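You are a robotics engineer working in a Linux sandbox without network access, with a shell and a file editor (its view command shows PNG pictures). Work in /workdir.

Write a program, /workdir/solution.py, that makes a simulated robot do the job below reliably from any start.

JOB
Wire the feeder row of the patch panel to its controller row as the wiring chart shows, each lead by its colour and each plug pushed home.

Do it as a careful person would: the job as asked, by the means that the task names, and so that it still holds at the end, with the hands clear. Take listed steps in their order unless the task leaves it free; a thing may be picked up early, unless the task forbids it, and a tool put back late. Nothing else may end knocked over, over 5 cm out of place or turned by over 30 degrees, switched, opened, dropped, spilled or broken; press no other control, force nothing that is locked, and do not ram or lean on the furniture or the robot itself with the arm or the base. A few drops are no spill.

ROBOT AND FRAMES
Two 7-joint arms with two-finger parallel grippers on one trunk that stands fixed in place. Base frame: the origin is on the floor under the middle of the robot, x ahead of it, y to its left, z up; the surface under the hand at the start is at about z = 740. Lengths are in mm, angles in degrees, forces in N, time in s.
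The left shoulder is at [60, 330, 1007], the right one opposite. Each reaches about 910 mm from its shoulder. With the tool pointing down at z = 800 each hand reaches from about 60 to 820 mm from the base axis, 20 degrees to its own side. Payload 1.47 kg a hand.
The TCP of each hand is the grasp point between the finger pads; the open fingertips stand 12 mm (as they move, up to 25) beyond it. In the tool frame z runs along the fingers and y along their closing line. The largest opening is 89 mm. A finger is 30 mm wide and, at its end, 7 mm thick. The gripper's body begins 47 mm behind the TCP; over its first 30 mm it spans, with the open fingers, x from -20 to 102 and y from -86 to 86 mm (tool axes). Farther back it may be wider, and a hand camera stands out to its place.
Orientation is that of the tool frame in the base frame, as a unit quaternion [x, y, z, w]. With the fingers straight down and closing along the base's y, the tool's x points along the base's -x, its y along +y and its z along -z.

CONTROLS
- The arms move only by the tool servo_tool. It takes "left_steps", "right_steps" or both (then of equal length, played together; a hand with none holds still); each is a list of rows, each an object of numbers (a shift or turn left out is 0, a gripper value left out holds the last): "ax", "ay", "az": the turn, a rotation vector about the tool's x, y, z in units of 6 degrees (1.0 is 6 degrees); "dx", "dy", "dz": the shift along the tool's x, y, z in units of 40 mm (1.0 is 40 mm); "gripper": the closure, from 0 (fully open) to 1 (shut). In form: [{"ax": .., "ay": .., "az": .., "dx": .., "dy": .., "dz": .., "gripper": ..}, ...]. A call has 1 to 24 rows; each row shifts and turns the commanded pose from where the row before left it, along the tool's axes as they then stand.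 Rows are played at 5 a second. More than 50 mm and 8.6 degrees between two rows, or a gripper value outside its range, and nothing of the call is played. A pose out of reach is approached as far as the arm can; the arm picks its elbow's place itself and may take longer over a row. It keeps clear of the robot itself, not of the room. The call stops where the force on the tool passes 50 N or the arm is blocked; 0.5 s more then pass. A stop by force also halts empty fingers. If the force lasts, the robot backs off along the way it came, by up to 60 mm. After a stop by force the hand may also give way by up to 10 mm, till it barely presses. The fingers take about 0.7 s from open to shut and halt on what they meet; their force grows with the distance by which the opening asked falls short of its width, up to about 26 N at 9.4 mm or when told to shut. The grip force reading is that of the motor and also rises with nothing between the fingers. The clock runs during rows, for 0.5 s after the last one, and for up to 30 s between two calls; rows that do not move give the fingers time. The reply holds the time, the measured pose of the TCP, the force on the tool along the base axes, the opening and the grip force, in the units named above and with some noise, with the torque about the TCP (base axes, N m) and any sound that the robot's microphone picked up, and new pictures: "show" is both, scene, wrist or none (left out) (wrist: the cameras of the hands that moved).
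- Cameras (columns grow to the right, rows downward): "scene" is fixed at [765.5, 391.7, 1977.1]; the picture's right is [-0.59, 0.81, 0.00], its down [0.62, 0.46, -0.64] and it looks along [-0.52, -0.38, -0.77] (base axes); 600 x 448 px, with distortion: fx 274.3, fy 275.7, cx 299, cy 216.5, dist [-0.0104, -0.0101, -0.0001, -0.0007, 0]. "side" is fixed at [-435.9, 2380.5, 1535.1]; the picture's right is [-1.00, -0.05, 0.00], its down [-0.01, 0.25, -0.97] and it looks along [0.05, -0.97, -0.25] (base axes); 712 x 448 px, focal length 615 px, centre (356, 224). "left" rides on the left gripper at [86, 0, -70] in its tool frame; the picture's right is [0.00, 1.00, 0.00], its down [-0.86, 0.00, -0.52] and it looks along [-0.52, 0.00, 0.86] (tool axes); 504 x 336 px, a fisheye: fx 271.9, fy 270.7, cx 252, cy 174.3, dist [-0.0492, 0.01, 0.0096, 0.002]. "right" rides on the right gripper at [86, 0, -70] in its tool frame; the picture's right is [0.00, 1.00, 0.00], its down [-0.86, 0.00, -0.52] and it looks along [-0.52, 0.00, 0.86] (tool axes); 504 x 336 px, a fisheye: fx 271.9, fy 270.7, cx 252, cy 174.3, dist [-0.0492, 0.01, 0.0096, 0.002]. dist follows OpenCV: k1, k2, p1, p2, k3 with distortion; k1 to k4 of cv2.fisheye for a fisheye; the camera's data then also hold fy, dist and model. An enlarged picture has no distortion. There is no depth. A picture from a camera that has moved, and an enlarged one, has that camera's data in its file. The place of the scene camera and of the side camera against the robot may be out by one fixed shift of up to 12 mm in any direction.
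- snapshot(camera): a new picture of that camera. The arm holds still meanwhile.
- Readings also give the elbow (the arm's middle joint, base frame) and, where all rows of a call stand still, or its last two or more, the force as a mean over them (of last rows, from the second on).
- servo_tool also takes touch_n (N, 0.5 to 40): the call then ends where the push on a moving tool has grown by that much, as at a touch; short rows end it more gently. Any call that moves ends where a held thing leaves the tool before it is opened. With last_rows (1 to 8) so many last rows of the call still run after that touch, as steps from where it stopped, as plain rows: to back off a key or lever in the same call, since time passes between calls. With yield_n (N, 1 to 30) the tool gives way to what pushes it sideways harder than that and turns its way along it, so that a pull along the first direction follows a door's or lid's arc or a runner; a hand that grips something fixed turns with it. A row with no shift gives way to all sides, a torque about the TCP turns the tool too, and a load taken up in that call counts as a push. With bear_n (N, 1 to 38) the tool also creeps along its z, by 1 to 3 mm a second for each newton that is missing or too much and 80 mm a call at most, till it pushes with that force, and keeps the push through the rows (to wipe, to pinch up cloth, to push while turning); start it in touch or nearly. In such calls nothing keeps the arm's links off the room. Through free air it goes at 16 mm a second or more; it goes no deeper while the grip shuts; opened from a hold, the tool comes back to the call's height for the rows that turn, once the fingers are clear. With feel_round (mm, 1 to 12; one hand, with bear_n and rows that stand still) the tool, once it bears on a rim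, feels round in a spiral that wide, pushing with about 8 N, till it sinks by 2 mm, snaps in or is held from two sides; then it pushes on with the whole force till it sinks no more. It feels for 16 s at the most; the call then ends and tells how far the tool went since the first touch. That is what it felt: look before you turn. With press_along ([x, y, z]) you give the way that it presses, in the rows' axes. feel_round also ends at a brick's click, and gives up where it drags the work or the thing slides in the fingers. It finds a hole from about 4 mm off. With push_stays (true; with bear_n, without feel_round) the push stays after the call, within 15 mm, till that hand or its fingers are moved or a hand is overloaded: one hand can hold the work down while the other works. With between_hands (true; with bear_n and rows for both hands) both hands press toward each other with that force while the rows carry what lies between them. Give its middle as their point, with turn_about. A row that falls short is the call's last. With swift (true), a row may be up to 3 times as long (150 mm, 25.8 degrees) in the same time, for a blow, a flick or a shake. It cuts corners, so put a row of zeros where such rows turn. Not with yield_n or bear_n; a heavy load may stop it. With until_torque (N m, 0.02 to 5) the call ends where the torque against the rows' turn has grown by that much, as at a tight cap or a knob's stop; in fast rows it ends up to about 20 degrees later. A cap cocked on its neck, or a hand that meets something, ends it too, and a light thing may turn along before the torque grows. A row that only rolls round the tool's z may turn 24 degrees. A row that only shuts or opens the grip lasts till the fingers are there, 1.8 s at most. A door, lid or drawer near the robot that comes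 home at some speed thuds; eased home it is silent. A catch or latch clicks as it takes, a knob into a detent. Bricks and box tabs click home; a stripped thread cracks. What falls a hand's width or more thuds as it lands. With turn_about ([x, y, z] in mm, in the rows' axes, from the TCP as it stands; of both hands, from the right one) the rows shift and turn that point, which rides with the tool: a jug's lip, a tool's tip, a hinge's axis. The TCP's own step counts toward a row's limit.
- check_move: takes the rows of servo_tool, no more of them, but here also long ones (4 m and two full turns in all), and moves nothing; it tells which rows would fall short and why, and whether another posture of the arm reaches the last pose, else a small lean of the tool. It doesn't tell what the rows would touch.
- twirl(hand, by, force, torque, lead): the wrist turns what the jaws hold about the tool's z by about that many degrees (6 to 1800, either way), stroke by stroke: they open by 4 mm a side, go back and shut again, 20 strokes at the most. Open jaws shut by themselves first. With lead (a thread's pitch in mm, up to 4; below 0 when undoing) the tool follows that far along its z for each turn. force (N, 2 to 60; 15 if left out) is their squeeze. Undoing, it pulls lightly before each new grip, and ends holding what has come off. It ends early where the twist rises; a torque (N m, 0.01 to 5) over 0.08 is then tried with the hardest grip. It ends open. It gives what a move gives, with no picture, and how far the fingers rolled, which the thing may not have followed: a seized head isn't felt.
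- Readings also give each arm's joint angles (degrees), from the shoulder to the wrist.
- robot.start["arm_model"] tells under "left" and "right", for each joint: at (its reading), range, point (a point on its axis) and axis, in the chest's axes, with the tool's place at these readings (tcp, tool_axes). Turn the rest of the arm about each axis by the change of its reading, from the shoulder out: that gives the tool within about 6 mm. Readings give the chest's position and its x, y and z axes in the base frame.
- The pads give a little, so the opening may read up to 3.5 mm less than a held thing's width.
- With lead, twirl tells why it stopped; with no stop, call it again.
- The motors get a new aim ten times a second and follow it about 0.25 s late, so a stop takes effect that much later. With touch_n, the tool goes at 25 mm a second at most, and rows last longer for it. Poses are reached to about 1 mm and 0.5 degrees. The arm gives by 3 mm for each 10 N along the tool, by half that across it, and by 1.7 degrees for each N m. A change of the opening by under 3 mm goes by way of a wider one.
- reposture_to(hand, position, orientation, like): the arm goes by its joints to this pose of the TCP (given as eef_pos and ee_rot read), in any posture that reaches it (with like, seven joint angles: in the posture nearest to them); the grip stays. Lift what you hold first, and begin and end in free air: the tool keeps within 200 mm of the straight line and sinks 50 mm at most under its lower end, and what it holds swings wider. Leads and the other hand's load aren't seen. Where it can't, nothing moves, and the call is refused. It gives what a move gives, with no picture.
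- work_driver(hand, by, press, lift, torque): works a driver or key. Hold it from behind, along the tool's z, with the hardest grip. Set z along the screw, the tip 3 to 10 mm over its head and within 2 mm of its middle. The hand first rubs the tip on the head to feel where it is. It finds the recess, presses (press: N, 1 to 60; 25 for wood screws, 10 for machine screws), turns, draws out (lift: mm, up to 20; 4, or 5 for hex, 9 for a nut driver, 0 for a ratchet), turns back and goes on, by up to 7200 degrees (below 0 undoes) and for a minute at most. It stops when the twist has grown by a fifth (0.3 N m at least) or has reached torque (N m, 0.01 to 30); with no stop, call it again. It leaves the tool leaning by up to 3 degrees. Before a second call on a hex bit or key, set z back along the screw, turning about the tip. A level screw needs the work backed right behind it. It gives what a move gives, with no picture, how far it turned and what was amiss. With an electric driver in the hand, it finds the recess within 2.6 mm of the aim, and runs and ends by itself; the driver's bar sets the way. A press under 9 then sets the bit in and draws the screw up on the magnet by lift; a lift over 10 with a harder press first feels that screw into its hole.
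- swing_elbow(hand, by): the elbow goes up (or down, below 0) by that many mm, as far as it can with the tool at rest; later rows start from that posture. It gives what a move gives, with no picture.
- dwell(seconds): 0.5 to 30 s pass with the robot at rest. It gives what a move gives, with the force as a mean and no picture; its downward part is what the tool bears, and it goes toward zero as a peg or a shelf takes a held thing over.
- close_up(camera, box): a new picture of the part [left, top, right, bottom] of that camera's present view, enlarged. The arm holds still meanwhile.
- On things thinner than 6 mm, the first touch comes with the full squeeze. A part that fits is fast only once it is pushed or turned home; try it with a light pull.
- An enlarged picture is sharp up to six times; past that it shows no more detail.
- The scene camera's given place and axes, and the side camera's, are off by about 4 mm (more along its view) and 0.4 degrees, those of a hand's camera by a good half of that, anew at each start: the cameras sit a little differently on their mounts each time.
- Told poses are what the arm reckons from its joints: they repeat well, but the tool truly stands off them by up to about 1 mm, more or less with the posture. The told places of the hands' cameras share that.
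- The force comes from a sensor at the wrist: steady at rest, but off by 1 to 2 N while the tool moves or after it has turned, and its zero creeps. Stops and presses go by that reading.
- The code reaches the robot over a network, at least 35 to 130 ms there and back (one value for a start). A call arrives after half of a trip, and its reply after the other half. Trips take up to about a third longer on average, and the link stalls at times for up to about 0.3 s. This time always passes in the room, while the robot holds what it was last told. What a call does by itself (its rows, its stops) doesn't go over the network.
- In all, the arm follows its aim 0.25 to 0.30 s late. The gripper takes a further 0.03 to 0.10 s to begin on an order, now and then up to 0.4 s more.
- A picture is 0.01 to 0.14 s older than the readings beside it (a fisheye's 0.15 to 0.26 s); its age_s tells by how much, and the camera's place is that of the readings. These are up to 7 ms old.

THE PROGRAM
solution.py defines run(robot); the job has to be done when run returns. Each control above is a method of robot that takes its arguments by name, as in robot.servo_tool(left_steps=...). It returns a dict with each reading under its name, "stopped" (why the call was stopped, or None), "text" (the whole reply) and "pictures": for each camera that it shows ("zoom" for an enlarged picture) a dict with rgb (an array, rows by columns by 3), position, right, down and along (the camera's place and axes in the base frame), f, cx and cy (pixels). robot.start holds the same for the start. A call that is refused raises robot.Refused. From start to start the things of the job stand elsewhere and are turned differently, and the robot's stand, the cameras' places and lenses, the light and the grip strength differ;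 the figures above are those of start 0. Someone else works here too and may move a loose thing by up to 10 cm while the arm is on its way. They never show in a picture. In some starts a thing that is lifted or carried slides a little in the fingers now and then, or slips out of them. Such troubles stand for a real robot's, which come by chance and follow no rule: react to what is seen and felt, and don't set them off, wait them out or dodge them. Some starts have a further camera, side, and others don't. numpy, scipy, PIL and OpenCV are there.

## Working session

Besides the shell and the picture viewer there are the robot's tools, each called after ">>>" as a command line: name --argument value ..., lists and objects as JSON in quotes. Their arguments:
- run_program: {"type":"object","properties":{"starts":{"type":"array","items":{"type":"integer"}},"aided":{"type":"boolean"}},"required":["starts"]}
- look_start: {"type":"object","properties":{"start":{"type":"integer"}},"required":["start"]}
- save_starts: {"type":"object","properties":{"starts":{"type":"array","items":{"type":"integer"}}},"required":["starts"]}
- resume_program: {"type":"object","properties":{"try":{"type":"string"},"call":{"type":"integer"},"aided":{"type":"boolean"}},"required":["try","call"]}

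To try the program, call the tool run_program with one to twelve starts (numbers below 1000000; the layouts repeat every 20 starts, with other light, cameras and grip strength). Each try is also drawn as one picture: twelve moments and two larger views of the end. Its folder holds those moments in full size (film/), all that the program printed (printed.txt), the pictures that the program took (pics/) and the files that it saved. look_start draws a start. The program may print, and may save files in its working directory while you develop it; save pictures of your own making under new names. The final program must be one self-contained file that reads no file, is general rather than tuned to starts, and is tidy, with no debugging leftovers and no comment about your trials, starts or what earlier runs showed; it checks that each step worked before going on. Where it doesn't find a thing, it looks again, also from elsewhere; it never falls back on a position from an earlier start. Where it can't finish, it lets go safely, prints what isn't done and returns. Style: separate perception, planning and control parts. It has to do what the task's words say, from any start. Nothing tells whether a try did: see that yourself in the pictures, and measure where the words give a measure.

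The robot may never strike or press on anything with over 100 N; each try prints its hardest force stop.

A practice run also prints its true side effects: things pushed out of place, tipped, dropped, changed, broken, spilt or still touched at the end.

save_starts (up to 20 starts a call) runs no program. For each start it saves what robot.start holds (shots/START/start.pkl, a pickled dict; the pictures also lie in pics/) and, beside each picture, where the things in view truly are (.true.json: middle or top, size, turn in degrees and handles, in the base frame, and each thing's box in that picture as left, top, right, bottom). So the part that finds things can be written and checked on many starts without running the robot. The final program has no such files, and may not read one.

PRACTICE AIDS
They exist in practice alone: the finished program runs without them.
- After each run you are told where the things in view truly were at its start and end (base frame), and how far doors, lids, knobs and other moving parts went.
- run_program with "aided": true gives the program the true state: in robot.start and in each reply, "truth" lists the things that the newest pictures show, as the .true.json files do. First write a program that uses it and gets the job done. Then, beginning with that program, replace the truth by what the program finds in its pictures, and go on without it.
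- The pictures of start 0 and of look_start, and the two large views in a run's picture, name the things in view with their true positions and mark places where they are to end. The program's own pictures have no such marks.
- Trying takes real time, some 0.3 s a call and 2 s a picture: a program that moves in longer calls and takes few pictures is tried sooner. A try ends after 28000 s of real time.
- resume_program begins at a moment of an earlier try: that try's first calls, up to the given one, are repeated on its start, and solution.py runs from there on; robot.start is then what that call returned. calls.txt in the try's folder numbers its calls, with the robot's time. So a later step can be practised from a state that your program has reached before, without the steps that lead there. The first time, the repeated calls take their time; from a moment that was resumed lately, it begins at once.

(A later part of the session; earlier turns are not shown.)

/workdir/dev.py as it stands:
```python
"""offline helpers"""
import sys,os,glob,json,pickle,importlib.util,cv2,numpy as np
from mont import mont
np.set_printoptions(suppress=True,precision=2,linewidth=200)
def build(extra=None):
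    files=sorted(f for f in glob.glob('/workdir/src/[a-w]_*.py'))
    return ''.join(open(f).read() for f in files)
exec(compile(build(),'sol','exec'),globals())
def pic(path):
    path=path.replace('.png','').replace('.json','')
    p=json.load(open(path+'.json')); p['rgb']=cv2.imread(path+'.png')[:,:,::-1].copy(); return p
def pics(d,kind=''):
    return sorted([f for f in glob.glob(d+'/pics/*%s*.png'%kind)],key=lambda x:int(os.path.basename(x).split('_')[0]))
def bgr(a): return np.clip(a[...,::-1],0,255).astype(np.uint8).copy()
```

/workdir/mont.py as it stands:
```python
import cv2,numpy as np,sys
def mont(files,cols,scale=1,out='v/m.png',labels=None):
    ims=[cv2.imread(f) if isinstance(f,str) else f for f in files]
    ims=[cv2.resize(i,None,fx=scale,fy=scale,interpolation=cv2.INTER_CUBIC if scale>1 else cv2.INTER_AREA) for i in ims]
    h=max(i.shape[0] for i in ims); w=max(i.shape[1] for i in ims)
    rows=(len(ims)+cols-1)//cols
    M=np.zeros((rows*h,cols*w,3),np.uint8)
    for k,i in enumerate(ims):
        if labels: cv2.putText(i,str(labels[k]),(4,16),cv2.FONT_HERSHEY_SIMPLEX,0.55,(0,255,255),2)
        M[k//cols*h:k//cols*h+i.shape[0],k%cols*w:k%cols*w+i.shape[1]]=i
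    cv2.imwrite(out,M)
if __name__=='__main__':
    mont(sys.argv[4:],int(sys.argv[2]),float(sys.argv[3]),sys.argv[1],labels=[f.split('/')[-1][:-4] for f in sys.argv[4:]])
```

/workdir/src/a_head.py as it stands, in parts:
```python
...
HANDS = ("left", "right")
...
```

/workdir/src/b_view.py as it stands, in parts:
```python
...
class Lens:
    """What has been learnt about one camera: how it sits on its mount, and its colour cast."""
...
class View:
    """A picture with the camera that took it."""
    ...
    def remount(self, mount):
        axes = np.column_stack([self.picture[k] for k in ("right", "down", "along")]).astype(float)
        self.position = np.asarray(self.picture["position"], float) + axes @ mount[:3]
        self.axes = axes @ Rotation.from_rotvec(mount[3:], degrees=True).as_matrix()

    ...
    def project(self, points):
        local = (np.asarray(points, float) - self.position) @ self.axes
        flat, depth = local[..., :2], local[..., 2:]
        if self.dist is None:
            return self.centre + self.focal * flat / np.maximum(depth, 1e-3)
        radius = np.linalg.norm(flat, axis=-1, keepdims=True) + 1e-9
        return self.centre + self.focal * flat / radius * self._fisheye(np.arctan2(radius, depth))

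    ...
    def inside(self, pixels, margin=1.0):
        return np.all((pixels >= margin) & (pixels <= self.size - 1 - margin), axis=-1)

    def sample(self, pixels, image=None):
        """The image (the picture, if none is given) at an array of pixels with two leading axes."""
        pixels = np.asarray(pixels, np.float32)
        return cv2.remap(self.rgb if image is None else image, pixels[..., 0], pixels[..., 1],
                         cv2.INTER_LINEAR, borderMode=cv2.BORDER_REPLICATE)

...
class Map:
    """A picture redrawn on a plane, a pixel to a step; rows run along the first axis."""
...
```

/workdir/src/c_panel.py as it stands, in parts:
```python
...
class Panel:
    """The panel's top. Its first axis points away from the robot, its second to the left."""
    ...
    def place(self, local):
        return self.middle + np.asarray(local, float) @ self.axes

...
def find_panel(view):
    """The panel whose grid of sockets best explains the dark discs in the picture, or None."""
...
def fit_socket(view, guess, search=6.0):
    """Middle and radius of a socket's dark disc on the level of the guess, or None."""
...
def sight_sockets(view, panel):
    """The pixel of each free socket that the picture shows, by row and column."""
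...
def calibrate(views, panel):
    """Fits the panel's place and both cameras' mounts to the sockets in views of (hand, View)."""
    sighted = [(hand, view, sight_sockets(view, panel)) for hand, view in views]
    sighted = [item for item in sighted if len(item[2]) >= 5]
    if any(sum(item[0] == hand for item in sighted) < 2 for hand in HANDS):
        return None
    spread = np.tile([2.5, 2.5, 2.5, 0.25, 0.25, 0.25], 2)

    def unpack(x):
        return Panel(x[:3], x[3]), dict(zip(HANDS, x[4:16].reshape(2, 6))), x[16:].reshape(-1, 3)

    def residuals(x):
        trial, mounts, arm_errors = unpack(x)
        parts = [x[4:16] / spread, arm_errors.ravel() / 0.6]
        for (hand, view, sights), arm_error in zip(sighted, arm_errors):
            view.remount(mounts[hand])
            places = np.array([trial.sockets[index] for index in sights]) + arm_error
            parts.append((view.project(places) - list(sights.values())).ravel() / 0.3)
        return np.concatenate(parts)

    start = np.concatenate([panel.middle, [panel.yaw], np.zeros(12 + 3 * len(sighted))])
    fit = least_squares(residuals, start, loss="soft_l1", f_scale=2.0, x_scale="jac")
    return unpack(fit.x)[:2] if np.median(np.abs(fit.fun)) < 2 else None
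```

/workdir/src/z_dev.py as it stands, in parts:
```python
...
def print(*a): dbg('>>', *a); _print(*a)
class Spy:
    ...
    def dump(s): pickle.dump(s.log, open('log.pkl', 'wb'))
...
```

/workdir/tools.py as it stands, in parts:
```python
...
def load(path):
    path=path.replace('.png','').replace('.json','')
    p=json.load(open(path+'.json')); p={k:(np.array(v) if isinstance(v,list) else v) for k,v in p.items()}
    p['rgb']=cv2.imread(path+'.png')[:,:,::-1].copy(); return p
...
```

>>> run_program --starts '[1,5,6,8,12,13,15,19]'

```text
start 1: the program ran to its end; ended at 51 s after 27 calls; force stops 0; side effects: none; picture: runs/011_start1/film.png
truly, at the start (base frame, mm): red lead middle [632.0, -220.0, 745.0]; red plug middle [634.0, -308.0, 747.0], turned 170.0 degrees; red plug middle [594.0, -300.0, 747.0], turned 168.0 degrees; blue lead middle [482.0, 177.0, 743.0]; blue plug middle [394.0, 170.0, 747.0], turned 82.0 degrees; blue plug middle [400.0, 210.0, 747.0], turned 82.0 degrees; yellow lead middle [681.0, -246.0, 743.0]; yellow plug middle [738.0, -314.0, 747.0], turned -153.0 degrees; yellow plug middle [702.0, -332.0, 747.0], turned -155.0 degrees; green lead middle [680.0, 139.0, 743.0]; green plug middle [622.0, 205.0, 747.0], turned 28.0 degrees; green plug middle [657.0, 224.0, 747.0], turned 29.0 degrees; white lead middle [583.0, -17.0, 743.0]; white plug middle [635.0, -87.0, 747.0], turned -154.0 degrees; white plug middle [599.0, -105.0, 747.0], turned -154.0 degrees; orange lead middle [581.0, -327.0, 743.0]
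truly, at the end (base frame, mm): red lead middle [632.0, -220.0, 745.0]; red plug middle [634.0, -308.0, 747.0], turned 170.0 degrees; red plug middle [594.0, -300.0, 747.0], turned 168.0 degrees; blue lead middle [482.0, 177.0, 743.0]; blue plug middle [394.0, 170.0, 747.0], turned 82.0 degrees; blue plug middle [400.0, 210.0, 747.0], turned 82.0 degrees; yellow lead middle [681.0, -246.0, 743.0]; yellow plug middle [738.0, -314.0, 747.0], turned -153.0 degrees; yellow plug middle [702.0, -332.0, 747.0], turned -155.0 degrees; green lead middle [680.0, 139.0, 743.0]; green plug middle [622.0, 205.0, 747.0], turned 28.0 degrees; green plug middle [657.0, 224.0, 747.0], turned 29.0 degrees; white lead middle [583.0, -17.0, 743.0]; white plug middle [635.0, -87.0, 747.0], turned -154.0 degrees; white plug middle [599.0, -105.0, 747.0], turned -154.0 degrees; orange lead middle [581.0, -327.0, 743.0]

start 5: the program ran to its end; ended at 51 s after 27 calls; force stops 0; side effects: none; picture: runs/011_start5/film.png
truly, at the start (base frame, mm): red lead middle [452.0, 6.0, 743.0]; red plug middle [468.0, -81.0, 747.0], turned 177.0 degrees; red plug middle [428.0, -79.0, 747.0], turned 177.0 degrees; blue lead middle [394.0, 336.0, 743.0]; blue plug middle [309.0, 361.0, 747.0], turned 61.0 degrees; blue plug middle [329.0, 395.0, 747.0], turned 61.0 degrees; yellow lead middle [486.0, -89.0, 743.0]; yellow plug middle [504.0, -165.0, 747.0], turned -163.0 degrees; yellow plug middle [466.0, -177.0, 747.0], turned -163.0 degrees; green lead middle [505.0, 220.0, 743.0]; green plug middle [453.0, 292.0, 747.0], turned 23.0 degrees; green plug middle [490.0, 307.0, 747.0], turned 23.0 degrees; white lead middle [430.0, 219.0, 743.0]; white plug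 middle [484.0, 154.0, 747.0], turned -146.0 degrees; white plug middle [450.0, 131.0, 747.0], turned -146.0 degrees; orange lead middle [427.0, -127.0, 751.0]
truly, at the end (base frame, mm): red lead middle [452.0, 6.0, 743.0]; red plug middle [468.0, -81.0, 747.0], turned 177.0 degrees; red plug middle [428.0, -79.0, 747.0], turned 177.0 degrees; blue lead middle [394.0, 336.0, 743.0]; blue plug middle [309.0, 361.0, 747.0], turned 61.0 degrees; blue plug middle [329.0, 395.0, 747.0], turned 61.0 degrees; yellow lead middle [486.0, -89.0, 743.0]; yellow plug middle [504.0, -165.0, 747.0], turned -163.0 degrees; yellow plug middle [466.0, -177.0, 747.0], turned -163.0 degrees; green lead middle [505.0, 220.0, 743.0]; green plug middle [453.0, 292.0, 747.0], turned 23.0 degrees; green plug middle [490.0, 307.0, 747.0], turned 23.0 degrees; white lead middle [430.0, 219.0, 743.0]; white plug middle [484.0, 154.0, 747.0], turned -146.0 degrees; white plug middle [450.0, 131.0, 747.0], turned -146.0 degrees; orange lead middle [427.0, -127.0, 751.0]

start 6: the program ran to its end; ended at 50 s after 27 calls; force stops 0; side effects: none; picture: runs/011_start6/film.png
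truly, at the start (base frame, mm): red lead middle [554.0, -131.0, 743.0]; red plug middle [591.0, -211.0, 747.0], turned -168.0 degrees; red plug middle [552.0, -219.0, 747.0], turned -168.0 degrees; blue lead middle [464.0, 263.0, 743.0]; blue plug middle [380.0, 236.0, 747.0], turned 95.0 degrees; blue plug middle [377.0, 276.0, 747.0], turned 95.0 degrees; yellow lead middle [696.0, -164.0, 743.0]; yellow plug middle [685.0, -254.0, 747.0], turned 147.0 degrees; yellow plug middle [651.0, -232.0, 747.0], turned 147.0 degrees; green lead middle [597.0, 138.0, 744.0]; green plug middle [546.0, 211.0, 747.0], turned 24.0 degrees; green plug middle [585.0, 224.0, 747.0], turned 22.0 degrees; white lead middle [605.0, 62.0, 744.0]; white plug middle [575.0, -19.0, 747.0], turned 150.0 degrees; white plug middle [553.0, -6.0, 747.0], turned 153.0 degrees; orange lead middle [444.0, -330.0, 743.0]
truly, at the end (base frame, mm): red lead middle [554.0, -131.0, 743.0]; red plug middle [591.0, -211.0, 747.0], turned -168.0 degrees; red plug middle [552.0, -219.0, 747.0], turned -168.0 degrees; blue lead middle [464.0, 263.0, 743.0]; blue plug middle [380.0, 236.0, 747.0], turned 95.0 degrees; blue plug middle [377.0, 276.0, 747.0], turned 95.0 degrees; yellow lead middle [696.0, -164.0, 743.0]; yellow plug middle [685.0, -254.0, 747.0], turned 147.0 degrees; yellow plug middle [651.0, -232.0, 747.0], turned 147.0 degrees; green lead middle [597.0, 138.0, 744.0]; green plug middle [546.0, 211.0, 747.0], turned 24.0 degrees; green plug middle [585.0, 224.0, 747.0], turned 22.0 degrees; white lead middle [605.0, 62.0, 744.0]; white plug middle [575.0, -19.0, 747.0], turned 150.0 degrees; white plug middle [553.0, -6.0, 747.0], turned 153.0 degrees; orange lead middle [444.0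, -330.0, 743.0]

start 8: the program ran to its end; ended at 52 s after 27 calls; force stops 0; side effects: none; picture: runs/011_start8/film.png
truly, at the start (base frame, mm): red lead middle [413.0, -124.0, 745.0]; red plug middle [482.0, -178.0, 747.0], turned -141.0 degrees; red plug middle [451.0, -203.0, 747.0], turned -142.0 degrees; blue lead middle [479.0, 352.0, 743.0]; blue plug middle [395.0, 327.0, 747.0], turned 94.0 degrees; blue plug middle [392.0, 367.0, 747.0], turned 94.0 degrees; yellow lead middle [459.0, 22.0, 743.0]; yellow plug middle [470.0, -65.0, 747.0], turned 174.0 degrees; yellow plug middle [430.0, -61.0, 747.0], turned 174.0 degrees; green lead middle [488.0, 233.0, 753.0]; green plug middle [464.0, 294.0, 747.0], turned -4.0 degrees; green plug middle [503.0, 291.0, 747.0], turned -4.0 degrees; white lead middle [500.0, 261.0, 745.0]; white plug middle [536.0, 180.0, 747.0], turned -169.0 degrees; white plug middle [496.0, 172.0, 747.0], turned -170.0 degrees; orange lead middle [379.0, -176.0, 746.0]
truly, at the end (base frame, mm): red lead middle [413.0, -124.0, 745.0]; red plug middle [482.0, -178.0, 747.0], turned -141.0 degrees; red plug middle [451.0, -203.0, 747.0], turned -142.0 degrees; blue lead middle [479.0, 352.0, 743.0]; blue plug middle [395.0, 327.0, 747.0], turned 94.0 degrees; blue plug middle [392.0, 367.0, 747.0], turned 94.0 degrees; yellow lead middle [459.0, 22.0, 743.0]; yellow plug middle [470.0, -65.0, 747.0], turned 174.0 degrees; yellow plug middle [430.0, -61.0, 747.0], turned 174.0 degrees; green lead middle [488.0, 233.0, 753.0]; green plug middle [464.0, 294.0, 747.0], turned -4.0 degrees; green plug middle [503.0, 291.0, 747.0], turned -4.0 degrees; white lead middle [500.0, 261.0, 745.0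]; white plug middle [536.0, 180.0, 747.0], turned -169.0 degrees; white plug middle [496.0, 172.0, 747.0], turned -170.0 degrees; orange lead middle [379.0, -176.0, 746.0]

start 12: the program ran to its end; ended at 50 s after 27 calls; force stops 0; side effects: none; picture: runs/011_start12/film.png
truly, at the start (base frame, mm): red lead middle [472.0, -219.0, 743.0]; red plug middle [491.0, -305.0, 747.0], turned 179.0 degrees; red plug middle [451.0, -305.0, 747.0], turned 180.0 degrees; blue lead middle [397.0, 199.0, 743.0]; blue plug middle [309.0, 187.0, 747.0], turned 80.0 degrees; blue plug middle [316.0, 226.0, 747.0], turned 80.0 degrees; yellow lead middle [589.0, -184.0, 743.0]; yellow plug middle [581.0, -273.0, 747.0], turned 158.0 degrees; yellow plug middle [544.0, -257.0, 747.0], turned 158.0 degrees; green lead middle [498.0, 102.0, 743.0]; green plug middle [439.0, 167.0, 747.0], turned 29.0 degrees; green plug middle [474.0, 187.0, 747.0], turned 29.0 degrees; white lead middle [438.0, 3.0, 743.0]; white plug middle [475.0, -78.0, 747.0], turned -168.0 degrees; white plug middle [436.0, -86.0, 747.0], turned -168.0 degrees; orange lead middle [366.0, -256.0, 743.0]
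truly, at the end (base frame, mm): red lead middle [472.0, -219.0, 743.0]; red plug middle [491.0, -305.0, 747.0], turned 179.0 degrees; red plug middle [451.0, -305.0, 747.0], turned 180.0 degrees; blue lead middle [397.0, 199.0, 743.0]; blue plug middle [309.0, 187.0, 747.0], turned 80.0 degrees; blue plug middle [316.0, 226.0, 747.0], turned 80.0 degrees; yellow lead middle [589.0, -184.0, 743.0]; yellow plug middle [581.0, -273.0, 747.0], turned 158.0 degrees; yellow plug middle [544.0, -257.0, 747.0], turned 158.0 degrees; green lead middle [498.0, 102.0, 743.0]; green plug middle [439.0, 167.0, 747.0], turned 29.0 degrees; green plug middle [474.0, 187.0, 747.0], turned 29.0 degrees; white lead middle [438.0, 3.0, 743.0]; white plug middle [475.0, -78.0, 747.0], turned -168.0 degrees; white plug middle [436.0, -86.0, 747.0], turned -168.0 degrees; orange lead middle [366.0, -256.0, 743.0]

start 13: the program ran to its end; ended at 50 s after 27 calls; force stops 0; side effects: none; picture: runs/011_start13/film.png
truly, at the start (base frame, mm): red lead middle [471.0, -207.0, 743.0]; red plug middle [511.0, -275.0, 747.0], turned -147.0 degrees; red plug middle [478.0, -297.0, 747.0], turned -147.0 degrees; blue lead middle [387.0, 162.0, 743.0]; blue plug middle [304.0, 191.0, 747.0], turned 58.0 degrees; blue plug middle [325.0, 225.0, 747.0], turned 58.0 degrees; yellow lead middle [627.0, -266.0, 743.0]; yellow plug middle [645.0, -352.0, 747.0], turned 178.0 degrees; yellow plug middle [605.0, -351.0, 747.0], turned 178.0 degrees; green lead middle [533.0, 44.0, 744.0]; green plug middle [491.0, 121.0, 747.0], turned 16.0 degrees; green plug middle [530.0, 132.0, 747.0], turned 14.0 degrees; white lead middle [556.0, 42.0, 745.0]; white plug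 middle [526.0, -40.0, 747.0], turned 152.0 degrees; white plug middle [495.0, -22.0, 747.0], turned 148.0 degrees; orange lead middle [407.0, -314.0, 743.0]
truly, at the end (base frame, mm): red lead middle [471.0, -207.0, 743.0]; red plug middle [511.0, -275.0, 747.0], turned -147.0 degrees; red plug middle [478.0, -297.0, 747.0], turned -147.0 degrees; blue lead middle [387.0, 162.0, 743.0]; blue plug middle [304.0, 191.0, 747.0], turned 58.0 degrees; blue plug middle [325.0, 225.0, 747.0], turned 58.0 degrees; yellow lead middle [627.0, -266.0, 743.0]; yellow plug middle [645.0, -352.0, 747.0], turned 178.0 degrees; yellow plug middle [605.0, -351.0, 747.0], turned 178.0 degrees; green lead middle [533.0, 44.0, 744.0]; green plug middle [491.0, 121.0, 747.0], turned 16.0 degrees; green plug middle [530.0, 132.0, 747.0], turned 14.0 degrees; white lead middle [556.0, 42.0, 745.0]; white plug middle [526.0, -40.0, 747.0], turned 152.0 degrees; white plug middle [495.0, -22.0, 747.0], turned 148.0 degrees; orange lead middle [407.0, -314.0, 743.0]

start 15: the program ran to its end; ended at 51 s after 27 calls; force stops 0; side effects: none; picture: runs/011_start15/film.png
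truly, at the start (base frame, mm): red lead middle [586.0, -21.0, 743.0]; red plug middle [639.0, -90.0, 747.0], turned -154.0 degrees; red plug middle [603.0, -108.0, 747.0], turned -154.0 degrees; blue lead middle [587.0, 378.0, 743.0]; blue plug middle [514.0, 330.0, 747.0], turned 110.0 degrees; blue plug middle [500.0, 367.0, 747.0], turned 110.0 degrees; yellow lead middle [721.0, -188.0, 743.0]; yellow plug middle [696.0, -272.0, 747.0], turned 151.0 degrees; yellow plug middle [662.0, -253.0, 747.0], turned 151.0 degrees; green lead middle [586.0, 248.0, 743.0]; green plug middle [604.0, 335.0, 747.0], turned -27.0 degrees; green plug middle [640.0, 317.0, 747.0], turned -27.0 degrees; white lead middle [684.0, 208.0, 743.0]; white plug middle [686.0, 119.0, 747.0], turned 168.0 degrees; white plug middle [647.0, 128.0, 747.0], turned 168.0 degrees; orange lead middle [529.0, -217.0, 743.0]
truly, at the end (base frame, mm): red lead middle [586.0, -21.0, 743.0]; red plug middle [639.0, -90.0, 747.0], turned -154.0 degrees; red plug middle [603.0, -108.0, 747.0], turned -154.0 degrees; blue lead middle [587.0, 378.0, 743.0]; blue plug middle [514.0, 330.0, 747.0], turned 110.0 degrees; blue plug middle [500.0, 367.0, 747.0], turned 110.0 degrees; yellow lead middle [721.0, -188.0, 743.0]; yellow plug middle [696.0, -272.0, 747.0], turned 151.0 degrees; yellow plug middle [662.0, -253.0, 747.0], turned 151.0 degrees; green lead middle [586.0, 248.0, 743.0]; green plug middle [604.0, 335.0, 747.0], turned -27.0 degrees; green plug middle [640.0, 317.0, 747.0], turned -27.0 degrees; white lead middle [684.0, 208.0, 743.0]; white plug middle [686.0, 119.0, 747.0], turned 168.0 degrees; white plug middle [647.0, 128.0, 747.0], turned 168.0 degrees; orange lead middle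 [529.0, -217.0, 743.0]

start 19: the program ran to its end; ended at 52 s after 27 calls; force stops 0; side effects: none; picture: runs/011_start19/film.png
truly, at the start (base frame, mm): red lead middle [448.0, -237.0, 743.0]; red plug middle [486.0, -316.0, 747.0], turned -167.0 degrees; red plug middle [447.0, -325.0, 747.0], turned -167.0 degrees; blue lead middle [343.0, 124.0, 743.0]; blue plug middle [254.0, 135.0, 747.0], turned 60.0 degrees; blue plug middle [274.0, 169.0, 747.0], turned 60.0 degrees; yellow lead middle [578.0, -259.0, 743.0]; yellow plug middle [570.0, -347.0, 747.0], turned 161.0 degrees; yellow plug middle [532.0, -334.0, 747.0], turned 161.0 degrees; green lead middle [460.0, 78.0, 743.0]; green plug middle [446.0, 166.0, 747.0], turned -4.0 degrees; green plug middle [486.0, 163.0, 747.0], turned -4.0 degrees; white lead middle [512.0, -70.0, 744.0]; white plug middle [528.0, -157.0, 747.0], turned 178.0 degrees; white plug middle [488.0, -155.0, 747.0], turned 178.0 degrees; orange lead middle [408.0, -403.0, 743.0]
truly, at the end (base frame, mm): red lead middle [448.0, -237.0, 743.0]; red plug middle [486.0, -316.0, 747.0], turned -167.0 degrees; red plug middle [447.0, -325.0, 747.0], turned -167.0 degrees; blue lead middle [343.0, 124.0, 743.0]; blue plug middle [254.0, 135.0, 747.0], turned 60.0 degrees; blue plug middle [274.0, 169.0, 747.0], turned 60.0 degrees; yellow lead middle [578.0, -259.0, 743.0]; yellow plug middle [570.0, -347.0, 747.0], turned 161.0 degrees; yellow plug middle [532.0, -334.0, 747.0], turned 161.0 degrees; green lead middle [460.0, 78.0, 743.0]; green plug middle [446.0, 166.0, 747.0], turned -4.0 degrees; green plug middle [486.0, 163.0, 747.0], turned -4.0 degrees; white lead middle [512.0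, -70.0, 744.0]; white plug middle [528.0, -157.0, 747.0], turned 178.0 degrees; white plug middle [488.0, -155.0, 747.0], turned 178.0 degrees; orange lead middle [408.0, -403.0, 743.0]
```

```bash
cd /workdir; grep -h -A1 -E '^cal' runs/011_*/dev.txt | cut -c1-220; ls runs/011_start1/pics | grep png | tr '\n' ' '; python3 - <<'P'
from dev import *
fs=[]
for s in (1,5,8,15):
    f=[x for x in pics(f'runs/011_start{s}') if '000_' not in x]
    fs+=[f[0],f[1],f[7]]
mont(fs,3,1,'v/a.png')
P
```

```text
cal (array([475.45, -89.09, 781.24]), np.float64(0.18759785728486106), {'left': array([ 1.46, -0.78,  0.82,  0.18,  0.46, -0.07]), 'right': array([ 0.85, -2.17,  5.01, -0.07,  0.06,  0.06])}) 1.9675921639999996
--
cal (array([325.28, -40.32, 780.35]), np.float64(0.20533419615763931), {'left': array([-1.07, -0.79, -1.05, -0.16,  0.03,  0.17]), 'right': array([-1.09, -0.6 , -0.29,  0.11, -0.05,  0.21])}) 1.7400112830000003
--
cal (array([376.39, -90.26, 781.7 ]), np.float64(-0.046482860307485885), {'left': array([-0.78,  1.29,  2.33, -0.01, -0.2 , -0.06]), 'right': array([ 1.35, -0.78,  3.33,  0.07,  0.07, -0.13])}) 1.5500503289999998
--
cal (array([473.61,  59.96, 782.03]), np.float64(-0.1633385212770422), {'left': array([ 1.23, -0.66,  2.28, -0.14,  0.14, -0.12]), 'right': array([ 2.68,  1.09,  1.72,  0.03, -0.11,  0.18])}) 1.6770581610000002
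--
cal (array([324.15, -89.23, 781.41]), np.float64(-0.0005865246540871914), {'left': array([-0.4 ,  0.5 ,  4.77, -0.06, -0.03,  0.14]), 'right': array([-1.3 , -1.2 ,  5.72, -0.17,  0.08,  0.  ])}) 1.706376455
--
cal (array([324.08, 109.58, 781.44]), np.float64(-0.04433511482071093), {'left': array([-1.2 ,  0.03,  2.56, -0.05,  0.19,  0.17]), 'right': array([ 1.21, -0.97,  2.67,  0.02,  0.18,  0.08])}) 2.3950344820000002
--
cal (array([424.82,  10.85, 782.25]), np.float64(-0.06111423408396174), {'left': array([ 2.14, -1.33,  6.67,  0.12, -0.02,  0.05]), 'right': array([ 4.62,  0.65,  7.39, -0.11,  0.15,  0.07])}) 1.8597889760000004
--
cal (array([326.58, 110.59, 781.13]), np.float64(-0.0010535105803601954), {'left': array([ 0.4 , -2.71, -0.12, -0.17,  0.03, -0.05]), 'right': array([-1.03,  0.53,  3.34, -0.04, -0.  ,  0.13])}) 1.734364132
000_left.png 000_right.png 000_scene.png 000_side.png 005_left.png 006_right.png 009_left.png 011_left.png 014_left.png 016_left.png 019_left.png 021_left.png 025_right.png 028_right.png 030_right.png 033_right.png 
```

View /workdir/v/a.png

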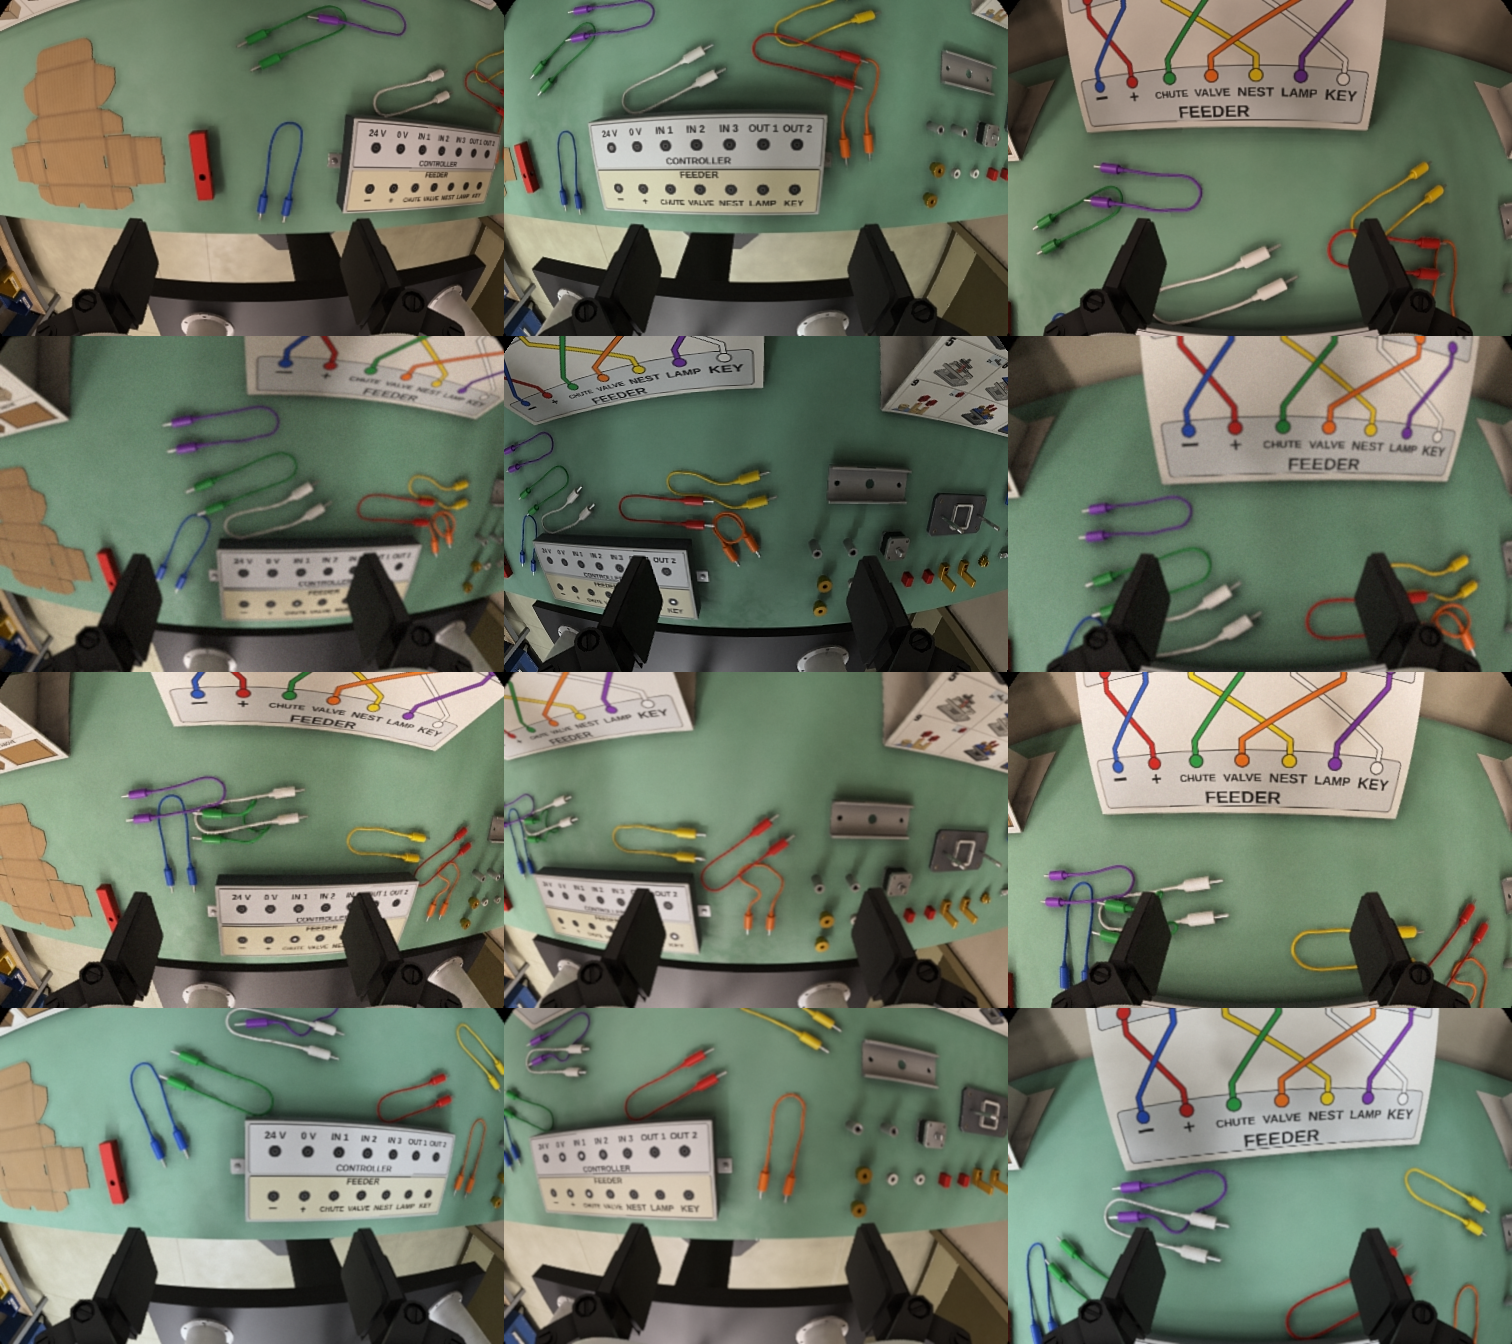

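```bash
cd /workdir; cat > t_cal.py <<'P'
import dev
from dev import *
res=[]
for s in (1,5,6,8,12,13,15,19):
    f=[x for x in pics(f'runs/011_start{s}') if '000_' not in x]
    panel=find_panel(View(pic(f[2])))
    views=[(x.split('_')[-1][:-4],View(pic(x))) for x in f[3:7]+f[8:]]
    sighted=[(h,v,sight_sockets(v,panel)) for h,v in views]
    def resid(x):
        parts=[x[4:16]/np.tile([2.5]*3+[.25]*3,2),x[18:]/0.6]
        dev.SOCKET_PITCH,dev.ROW_GAP=x[16:18]
        t=Panel(x[:3],x[3])
        for (h,v,si),e in zip(sighted,x[18:].reshape(-1,3)):
            v.remount(x[4:10] if h=='left' else x[10:16])
            parts.append((v.project(np.array([t.sockets[i] for i in si])+e)-list(si.values())).ravel()/0.3)
        return np.concatenate(parts)
    r=least_squares(resid,np.r_[panel.middle,panel.yaw,np.zeros(12),44.3,65,np.zeros(24)],loss='soft_l1',f_scale=2,x_scale='jac')
    resid(r.x); t=Panel(r.x[:3],r.x[3])
    rad=[d[1] for h,v,si in sighted for i in si for d in [fit_socket(v,t.sockets[i])] if d]
    cov=np.linalg.inv(r.jac.T@r.jac)
    print(s,r.x[:4],r.x[4:10],r.x[10:16],r.x[16:18],'rms px',round(0.3*np.std(r.fun[36:]),2),'armerr',round(np.std(r.x[18:]),2),[len(x[2]) for x in sighted],'r',round(np.median(rad),2))
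print(np.sqrt(np.diag(cov))[:18])
P
python3 t_cal.py
```

```text
1 [475.5  -89.15 780.56   0.19] [ 1.46 -0.18 -2.2   0.18  0.46 -0.07] [ 0.86 -1.61  2.03 -0.07  0.06  0.06] [44.94 66.01] rms px 0.08 armerr 0.39 [14, 14, 12, 13, 14, 14, 12, 13] r 8.43
5 [324.09 109.58 780.72  -0.04] [-1.24  0.57 -0.03 -0.04  0.2   0.17] [ 1.21 -0.45  0.08  0.03  0.18  0.08] [44.88 65.87] rms px 0.07 armerr 0.2 [14, 14, 12, 13, 14, 14, 12, 13] r 8.24
6 [424.86  10.76 781.08  -0.06] [ 2.15  0.06 -0.02  0.12 -0.01  0.06] [ 4.78  2.07  0.72 -0.11  0.14  0.07] [45.7  67.11] rms px 0.07 armerr 0.26 [14, 14, 12, 13, 14, 14, 12, 13] r 8.59
8 [326.59 110.58 780.71   0.  ] [ 0.39 -2.37 -1.86 -0.16  0.03 -0.06] [-1.06  0.85  1.61 -0.04  0.01  0.13] [44.67 65.58] rms px 0.07 armerr 0.13 [14, 14, 12, 13, 14, 14, 12, 13] r 8.18
12 [325.29 -40.32 780.48   0.21] [-1.06 -0.89 -0.58 -0.17  0.03  0.17] [-1.08 -0.67  0.19  0.11 -0.06  0.2 ] [44.19 64.91] rms px 0.07 armerr 0.24 [14, 14, 12, 13, 14, 14, 12, 13] r 8.32
13 [376.37 -90.23 781.06  -0.05] [-0.82  1.86 -0.29  0.   -0.2  -0.06] [ 1.36 -0.27  0.73  0.07  0.07 -0.13] [44.87 65.88] rms px 0.07 armerr 0.19 [14, 14, 12, 13, 14, 14, 12, 13] r 8.34
15 [473.63  59.94 781.5   -0.16] [ 1.27 -0.33  0.44 -0.14  0.13 -0.12] [ 2.71  1.45 -0.11  0.03 -0.11  0.17] [44.71 65.66] rms px 0.06 armerr 0.33 [14, 14, 12, 13, 14, 14, 12, 13] r 8.11
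19 [324.13 -89.23 780.36   0.01] [-0.41  1.55 -0.25 -0.05 -0.02  0.14] [-1.36 -0.25  0.7  -0.17  0.08 -0.  ] [45.37 66.65] rms px 0.06 armerr 0.23 [14, 14, 12, 13, 14, 14, 12, 13] r 8.5
[0.3  0.31 0.97 0.15 0.58 0.79 1.76 0.11 0.1  0.14 0.58 0.79 1.75 0.12 0.1  0.13 0.35 0.52]
```

```bash
cd /workdir; sed -i 's/for x in f\[3:7\]+f\[8:\]\]/for x in f[:7]+f[8:]]/; s/np.zeros(24)/np.zeros(33)/; s/np.tile(\[2.5\]\*3/np.tile([3,3,20]/; s/r.fun\[36:\]/r.fun[45:]/' t_cal.py; python3 t_cal.py
```

```text
1 [475.5  -89.2  780.69   0.09] [ 1.77 -0.09 -2.26  0.2   0.36  0.  ] [ 0.92 -1.54  2.07 -0.07  0.01  0.14] [44.93 65.99] rms px 0.08 armerr 0.36 [13, 14, 14, 14, 14, 12, 13, 14, 14, 12, 13] r 8.42
5 [324.12 109.59 780.66   0.03] [-1.21  0.77 -0.76 -0.04  0.21  0.09] [ 1.27 -0.37 -0.66  0.01  0.19  0.01] [45.02 66.08] rms px 0.08 armerr 0.18 [8, 6, 14, 14, 14, 12, 13, 14, 14, 12, 13] r 8.15
6 [424.9   10.86 780.92   0.02] [ 2.1  -0.95  3.6   0.08  0.03  0.  ] [ 4.76  1.24  4.34 -0.09  0.17 -0.01] [45.08 66.19] rms px 0.08 armerr 0.28 [13, 14, 14, 14, 14, 12, 13, 14, 14, 12, 13] r 8.41
8 [326.58 110.6  780.74   0.06] [ 0.35 -2.14 -3.87 -0.21  0.07 -0.11] [-1.08  1.35 -0.23 -0.03  0.02  0.07] [45.01 66.04] rms px 0.07 armerr 0.15 [9, 4, 14, 14, 14, 12, 13, 14, 14, 12, 13] r 8.23
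12 [325.29 -40.31 780.38   0.15] [-1.04 -0.01 -5.18 -0.22  0.    0.22] [-1.05  0.43 -4.33  0.13 -0.07  0.25] [45.  66.1] rms px 0.08 armerr 0.22 [4, 9, 14, 14, 14, 12, 13, 14, 14, 12, 13] r 8.47
13 [376.34 -90.19 780.93   0.01] [-0.65  2.09 -1.32  0.   -0.21 -0.13] [ 1.37  0.05 -0.31  0.1   0.09 -0.18] [45.08 66.19] rms px 0.07 armerr 0.18 [8, 12, 14, 14, 14, 12, 13, 14, 14, 12, 13] r 8.35
15 [473.66  59.98 781.4   -0.06] [ 1.36  0.   -0.61 -0.12  0.16 -0.21] [ 2.57  1.76 -1.21  0.03 -0.05  0.09] [44.92 65.97] rms px 0.06 armerr 0.3 [14, 14, 14, 14, 14, 11, 13, 14, 14, 12, 13] r 8.11Traceback (most recent call last):
  File "/workdir/t_cal.py", line 17, in <module>
    r=least_squares(resid,np.r_[panel.middle,panel.yaw,np.zeros(12),44.3,65,np.zeros(33)],loss='soft_l1',f_scale=2,x_scale='jac')
    return func(*args, **kwargs)
    vector_fun = VectorFunction(
        fun_wrapped,
    ...<6 lines>...
        workers=workers
    )
    self._update_fun()
    ~~~~~~~~~~~~~~~~^^
    self.f = self.fun_wrapped(xp_copy(self.x))
             ~~~~~~~~~~~~~~~~^^^^^^^^^^^^^^^^^
    return np.atleast_1d(self.fun(x))
                         ~~~~~~~~^^^
    return self.f(x, *self.args, **self.kwargs)
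           ~~~~~~^^^^^^^^^^^^^^^^^^^^^^^^^^^^^^
  File "/workdir/t_cal.py", line 15, in resid
    parts.append((v.project(np.array([t.sockets[i] for i in si])+e)-list(si.values())).ravel()/0.3)
                            ~~~~~~~~~~~~~~~~~~~~~~~~~~~~~~~~~~~~^~
ValueError: operands could not be broadcast together with shapes (0,) (3,) 
```

```bash
cd /workdir; sed -i 's/^SOCKET_RADIUS = .*/SOCKET_RADIUS = 8.5/; s/^SOCKET_PITCH = .*/SOCKET_PITCH = 45.0/; s/^ROW_GAP = .*/ROW_GAP = 66.0/' src/a_head.py; sed -i 's/np.tile(\[2.5, 2.5, 2.5, 0.25, 0.25, 0.25\], 2)/np.tile([2.5, 2.5, 5.0, 0.25, 0.25, 0.25], 2)/' src/c_panel.py; cat >> dev.py <<'E'
def truth0(s):
    t=json.load(open(glob.glob(f'/workdir/shots/{s%20}/pics/*scene*.true.json')[0])); return t['things'] if isinstance(t,dict) else t
E
cat > t_col.py <<'P'
from dev import *
cal={}
for s in (1,5,6,8,12,13,15,19):
    f=[x for x in pics(f'runs/011_start{s}') if '000_' not in x]
    panel=find_panel(View(pic(f[2])))
    views=[(x.split('_')[-1][:-4],View(pic(x))) for x in f[:7]+f[8:]]
    panel,m=calibrate(views,panel); cal[s]=(panel.middle,panel.yaw,m)
    for h in HANDS:
        out=[];cols={}
        for hh,v in views:
            if hh!=h: continue
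            v.remount(m[h])
            mid=(panel.sockets[:,1:]+panel.sockets[:,:-1])/2
            px=v.project(mid); c=np.median(v.sample(px),1); out.append(c)
            for t in truth0(s):
                if 'plug' in t['name']:
                    p=v.project(np.array([[t['centre']]]))
                    if v.inside(p,5).all() and p[0,0,1]<215: cols.setdefault(t['name'][:-5],[]).append(v.sample(p)[0,0])
            p=v.project(panel.place(np.array([[[-85,y,-40] for y in range(-150,150,20)]]))); cols.setdefault('table',[]).append(np.median(v.sample(p)[0],0))
        g=np.median([o[1] for o in out],0)
        print(s,h[0],'grey',[int(o[1].mean()) for o in out],g.astype(int),'cream',(np.median([o[0] for o in out],0)/g*100).astype(int),' '.join(k[:2]+str((np.median(c,0)/g*100).astype(int)) for k,c in sorted(cols.items())))
pickle.dump(cal,open('cal011.pkl','wb'))
P
python3 t_col.py
```

```text
1 l grey [156, 152, 166, 169, 172, 160] [177 160 152] cream [105 101  86] bl[20 31 68] gr[30 61 35] re[78 13  9] ta[80 79 74] wh[100 100  97]
1 r grey [182, 158, 162, 185, 183] [184 183 178] cream [101  97  83] bl[17 27 60] gr[39 74 44] re[83 16 14] ta[80 77 66] wh[105 105 102] ye[103  86   4]
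5 l grey [167, 188, 178, 164, 176, 168] [180 170 166] cream [107 103  89] bl[41 52 90] gr[26 58 31] re[81 17 13] ta[86 85 75] wh[94 93 88] ye[101  83   5]
5 r grey [140, 156, 151, 158, 149] [149 151 152] cream [110 106  91] bl[35 50 96] gr[33 69 39] re[77 15 12] ta[88 87 83] wh[92 90 85] ye[98 80  5]
6 l grey [178, 178, 165, 186, 175, 174] [183 177 168] cream [103 100  85] bl[12 21 49] gr[29 61 33] re[82 14 11] ta[78 76 67] wh[109 107 105] ye[107  91  21]
6 r grey [207, 202, 183, 198, 197] [204 197 193] cream [105 102  90] bl[10 19 42] gr[36 70 41] re[76 15 11] ta[79 77 68] wh[105 104 102] ye[104  90  25]
8 l grey [191, 184, 201, 193, 200, 204] [206 195 188] cream [103 101  89] bl[14 26 59] gr[32 70 36] re[77 15 11] ta[87 86 78] wh[103 101  98] ye[99 82 11]
8 r grey [199, 214, 203, 189, 191] [207 197 193] cream [99 99 90] bl[18 31 68] gr[35 76 40] re[84 18 15] ta[85 84 82] wh[100 100  98] ye[97 81 15]
12 l grey [154, 158, 148, 149, 142, 143] [151 147 147] cream [103 101  86] bl[21 32 68] gr[26 65 31] re[75 14 10] ta[77 75 65] wh[103 103  98] ye[103  87  12]
12 r grey [177, 169, 170, 171, 163] [172 170 167] cream [106 102  88] bl[21 35 77] gr[37 74 42] re[90 16 12] ta[69 67 61] wh[100  98  94] ye[98 82 18]
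13 l grey [179, 179, 179, 182, 195, 194] [178 181 182] cream [102  99  85] bl[41 53 92] gr[41 85 49] re[70 14 11] ta[80 79 73] wh[117 117 115] ye[97 81  8]
13 r grey [166, 164, 166, 167, 167] [171 165 163] cream [102  99  85] bl[45 57 96] gr[47 95 56] re[88 17 12] ta[80 77 69] wh[109 109 107] ye[102  86   7]
15 l grey [201, 224, 219, 206, 204, 199] [202 205 209] cream [103 101  91] bl[17 31 70] gr[25 70 34] re[82 15 12] ta[84 82 77] wh[98 97 95] ye[110 100  28]
15 r grey [196, 192, 192, 196, 200] [205 194 190] cream [103 102  92] bl[13 23 49] gr[22 60 28] re[88 19 15] ta[87 85 79] wh[98 97 95] ye[105  96  28]
19 l grey [203, 227, 236, 227, 220, 219] [235 225 211] cream [100  97  84] bl[ 51  67 113] gr[25 64 30] re[78 16 11] ta[74 71 62] wh[101 100  96] ye[95 79  7]
19 r grey [194, 176, 203, 193, 195] [203 194 184] cream [104 102  88] bl[ 55  71 117] gr[30 74 36] re[95 18 13] ta[73 70 64] wh[105 104 101] ye[106  91  10]
```

```bash
cd /workdir; cat >> dev.py <<'E'
def lenses011(s):
    mid,yaw,m=pickle.load(open('/workdir/cal011.pkl','rb'))[s]; panel=Panel(mid,yaw)
    f=[x for x in pics(f'/workdir/runs/011_start{s}') if '000_' not in x]; L={}
    for h in HANDS:
        L[h]=Lens(); L[h].mount=m[h]; cs=[]
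        for x in f[3:7]+f[8:]:
            if h in x:
                v=View(pic(x),L[h]); cs.append(np.median(v.sample(v.project((panel.sockets[1:,1:]+panel.sockets[1:,:-1])/2))[0],0))
        L[h].gain=200/np.median(cs,0)
    return panel,L,[View(pic(x),L[x.split('_')[-1][:-4]]) for x in f]
E
python3 - <<'P'
from dev import *
ims=[]
for s in (1,5,6,8,12,13,15,19):
    panel,L,vs=lenses011(s)
    out=[]
    for v in vs[:3]:
        m=Map(v,panel.place((150,0,-33)),(60,200)); out.append(np.median(m.rgb[m.seen],0).astype(int))
    print(s,out,[int(cv2.cvtColor(np.float32([[o]]),cv2.COLOR_RGB2HSV)[0,0,0]) for o in out])
    if s in(5,8,6,13):
        m=Map(vs[2],panel.place((120,0,-33)),(190,400)); ims.append(bgr(m.rgb[::-1,::-1]*m.seen[::-1,::-1,None]))
mont(ims,2,1,'v/a.png')
P
```

```text
1 [array([ 88, 113,  92]), array([104, 134, 111]), array([63, 79, 63])] [129, 134, 120]
5 [array([ 87, 111,  90]), array([ 83, 106,  88]), array([ 98, 124, 102])] [127, 133, 129]
6 [array([ 86, 113,  92]), array([ 91, 118,  98]), array([ 81, 105,  85])] [133, 135, 130]
8 [array([ 98, 125,  98]), array([110, 135, 109]), array([ 95, 120,  96])] [120, 117, 122]
12 [array([100, 136, 110]), array([102, 136, 113]), array([ 95, 129, 104])] [136, 139, 135]
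13 [array([ 92, 123, 100]), array([ 97, 130, 106]), array([ 92, 124, 101])] [135, 136, 136]
15 [array([ 98, 126, 106]), array([102, 129, 110]), array([ 87, 112,  92])] [137, 137, 132]
19 [array([ 92, 120,  97]), array([106, 136, 112]), array([103, 135, 110])] [130, 132, 133]
```

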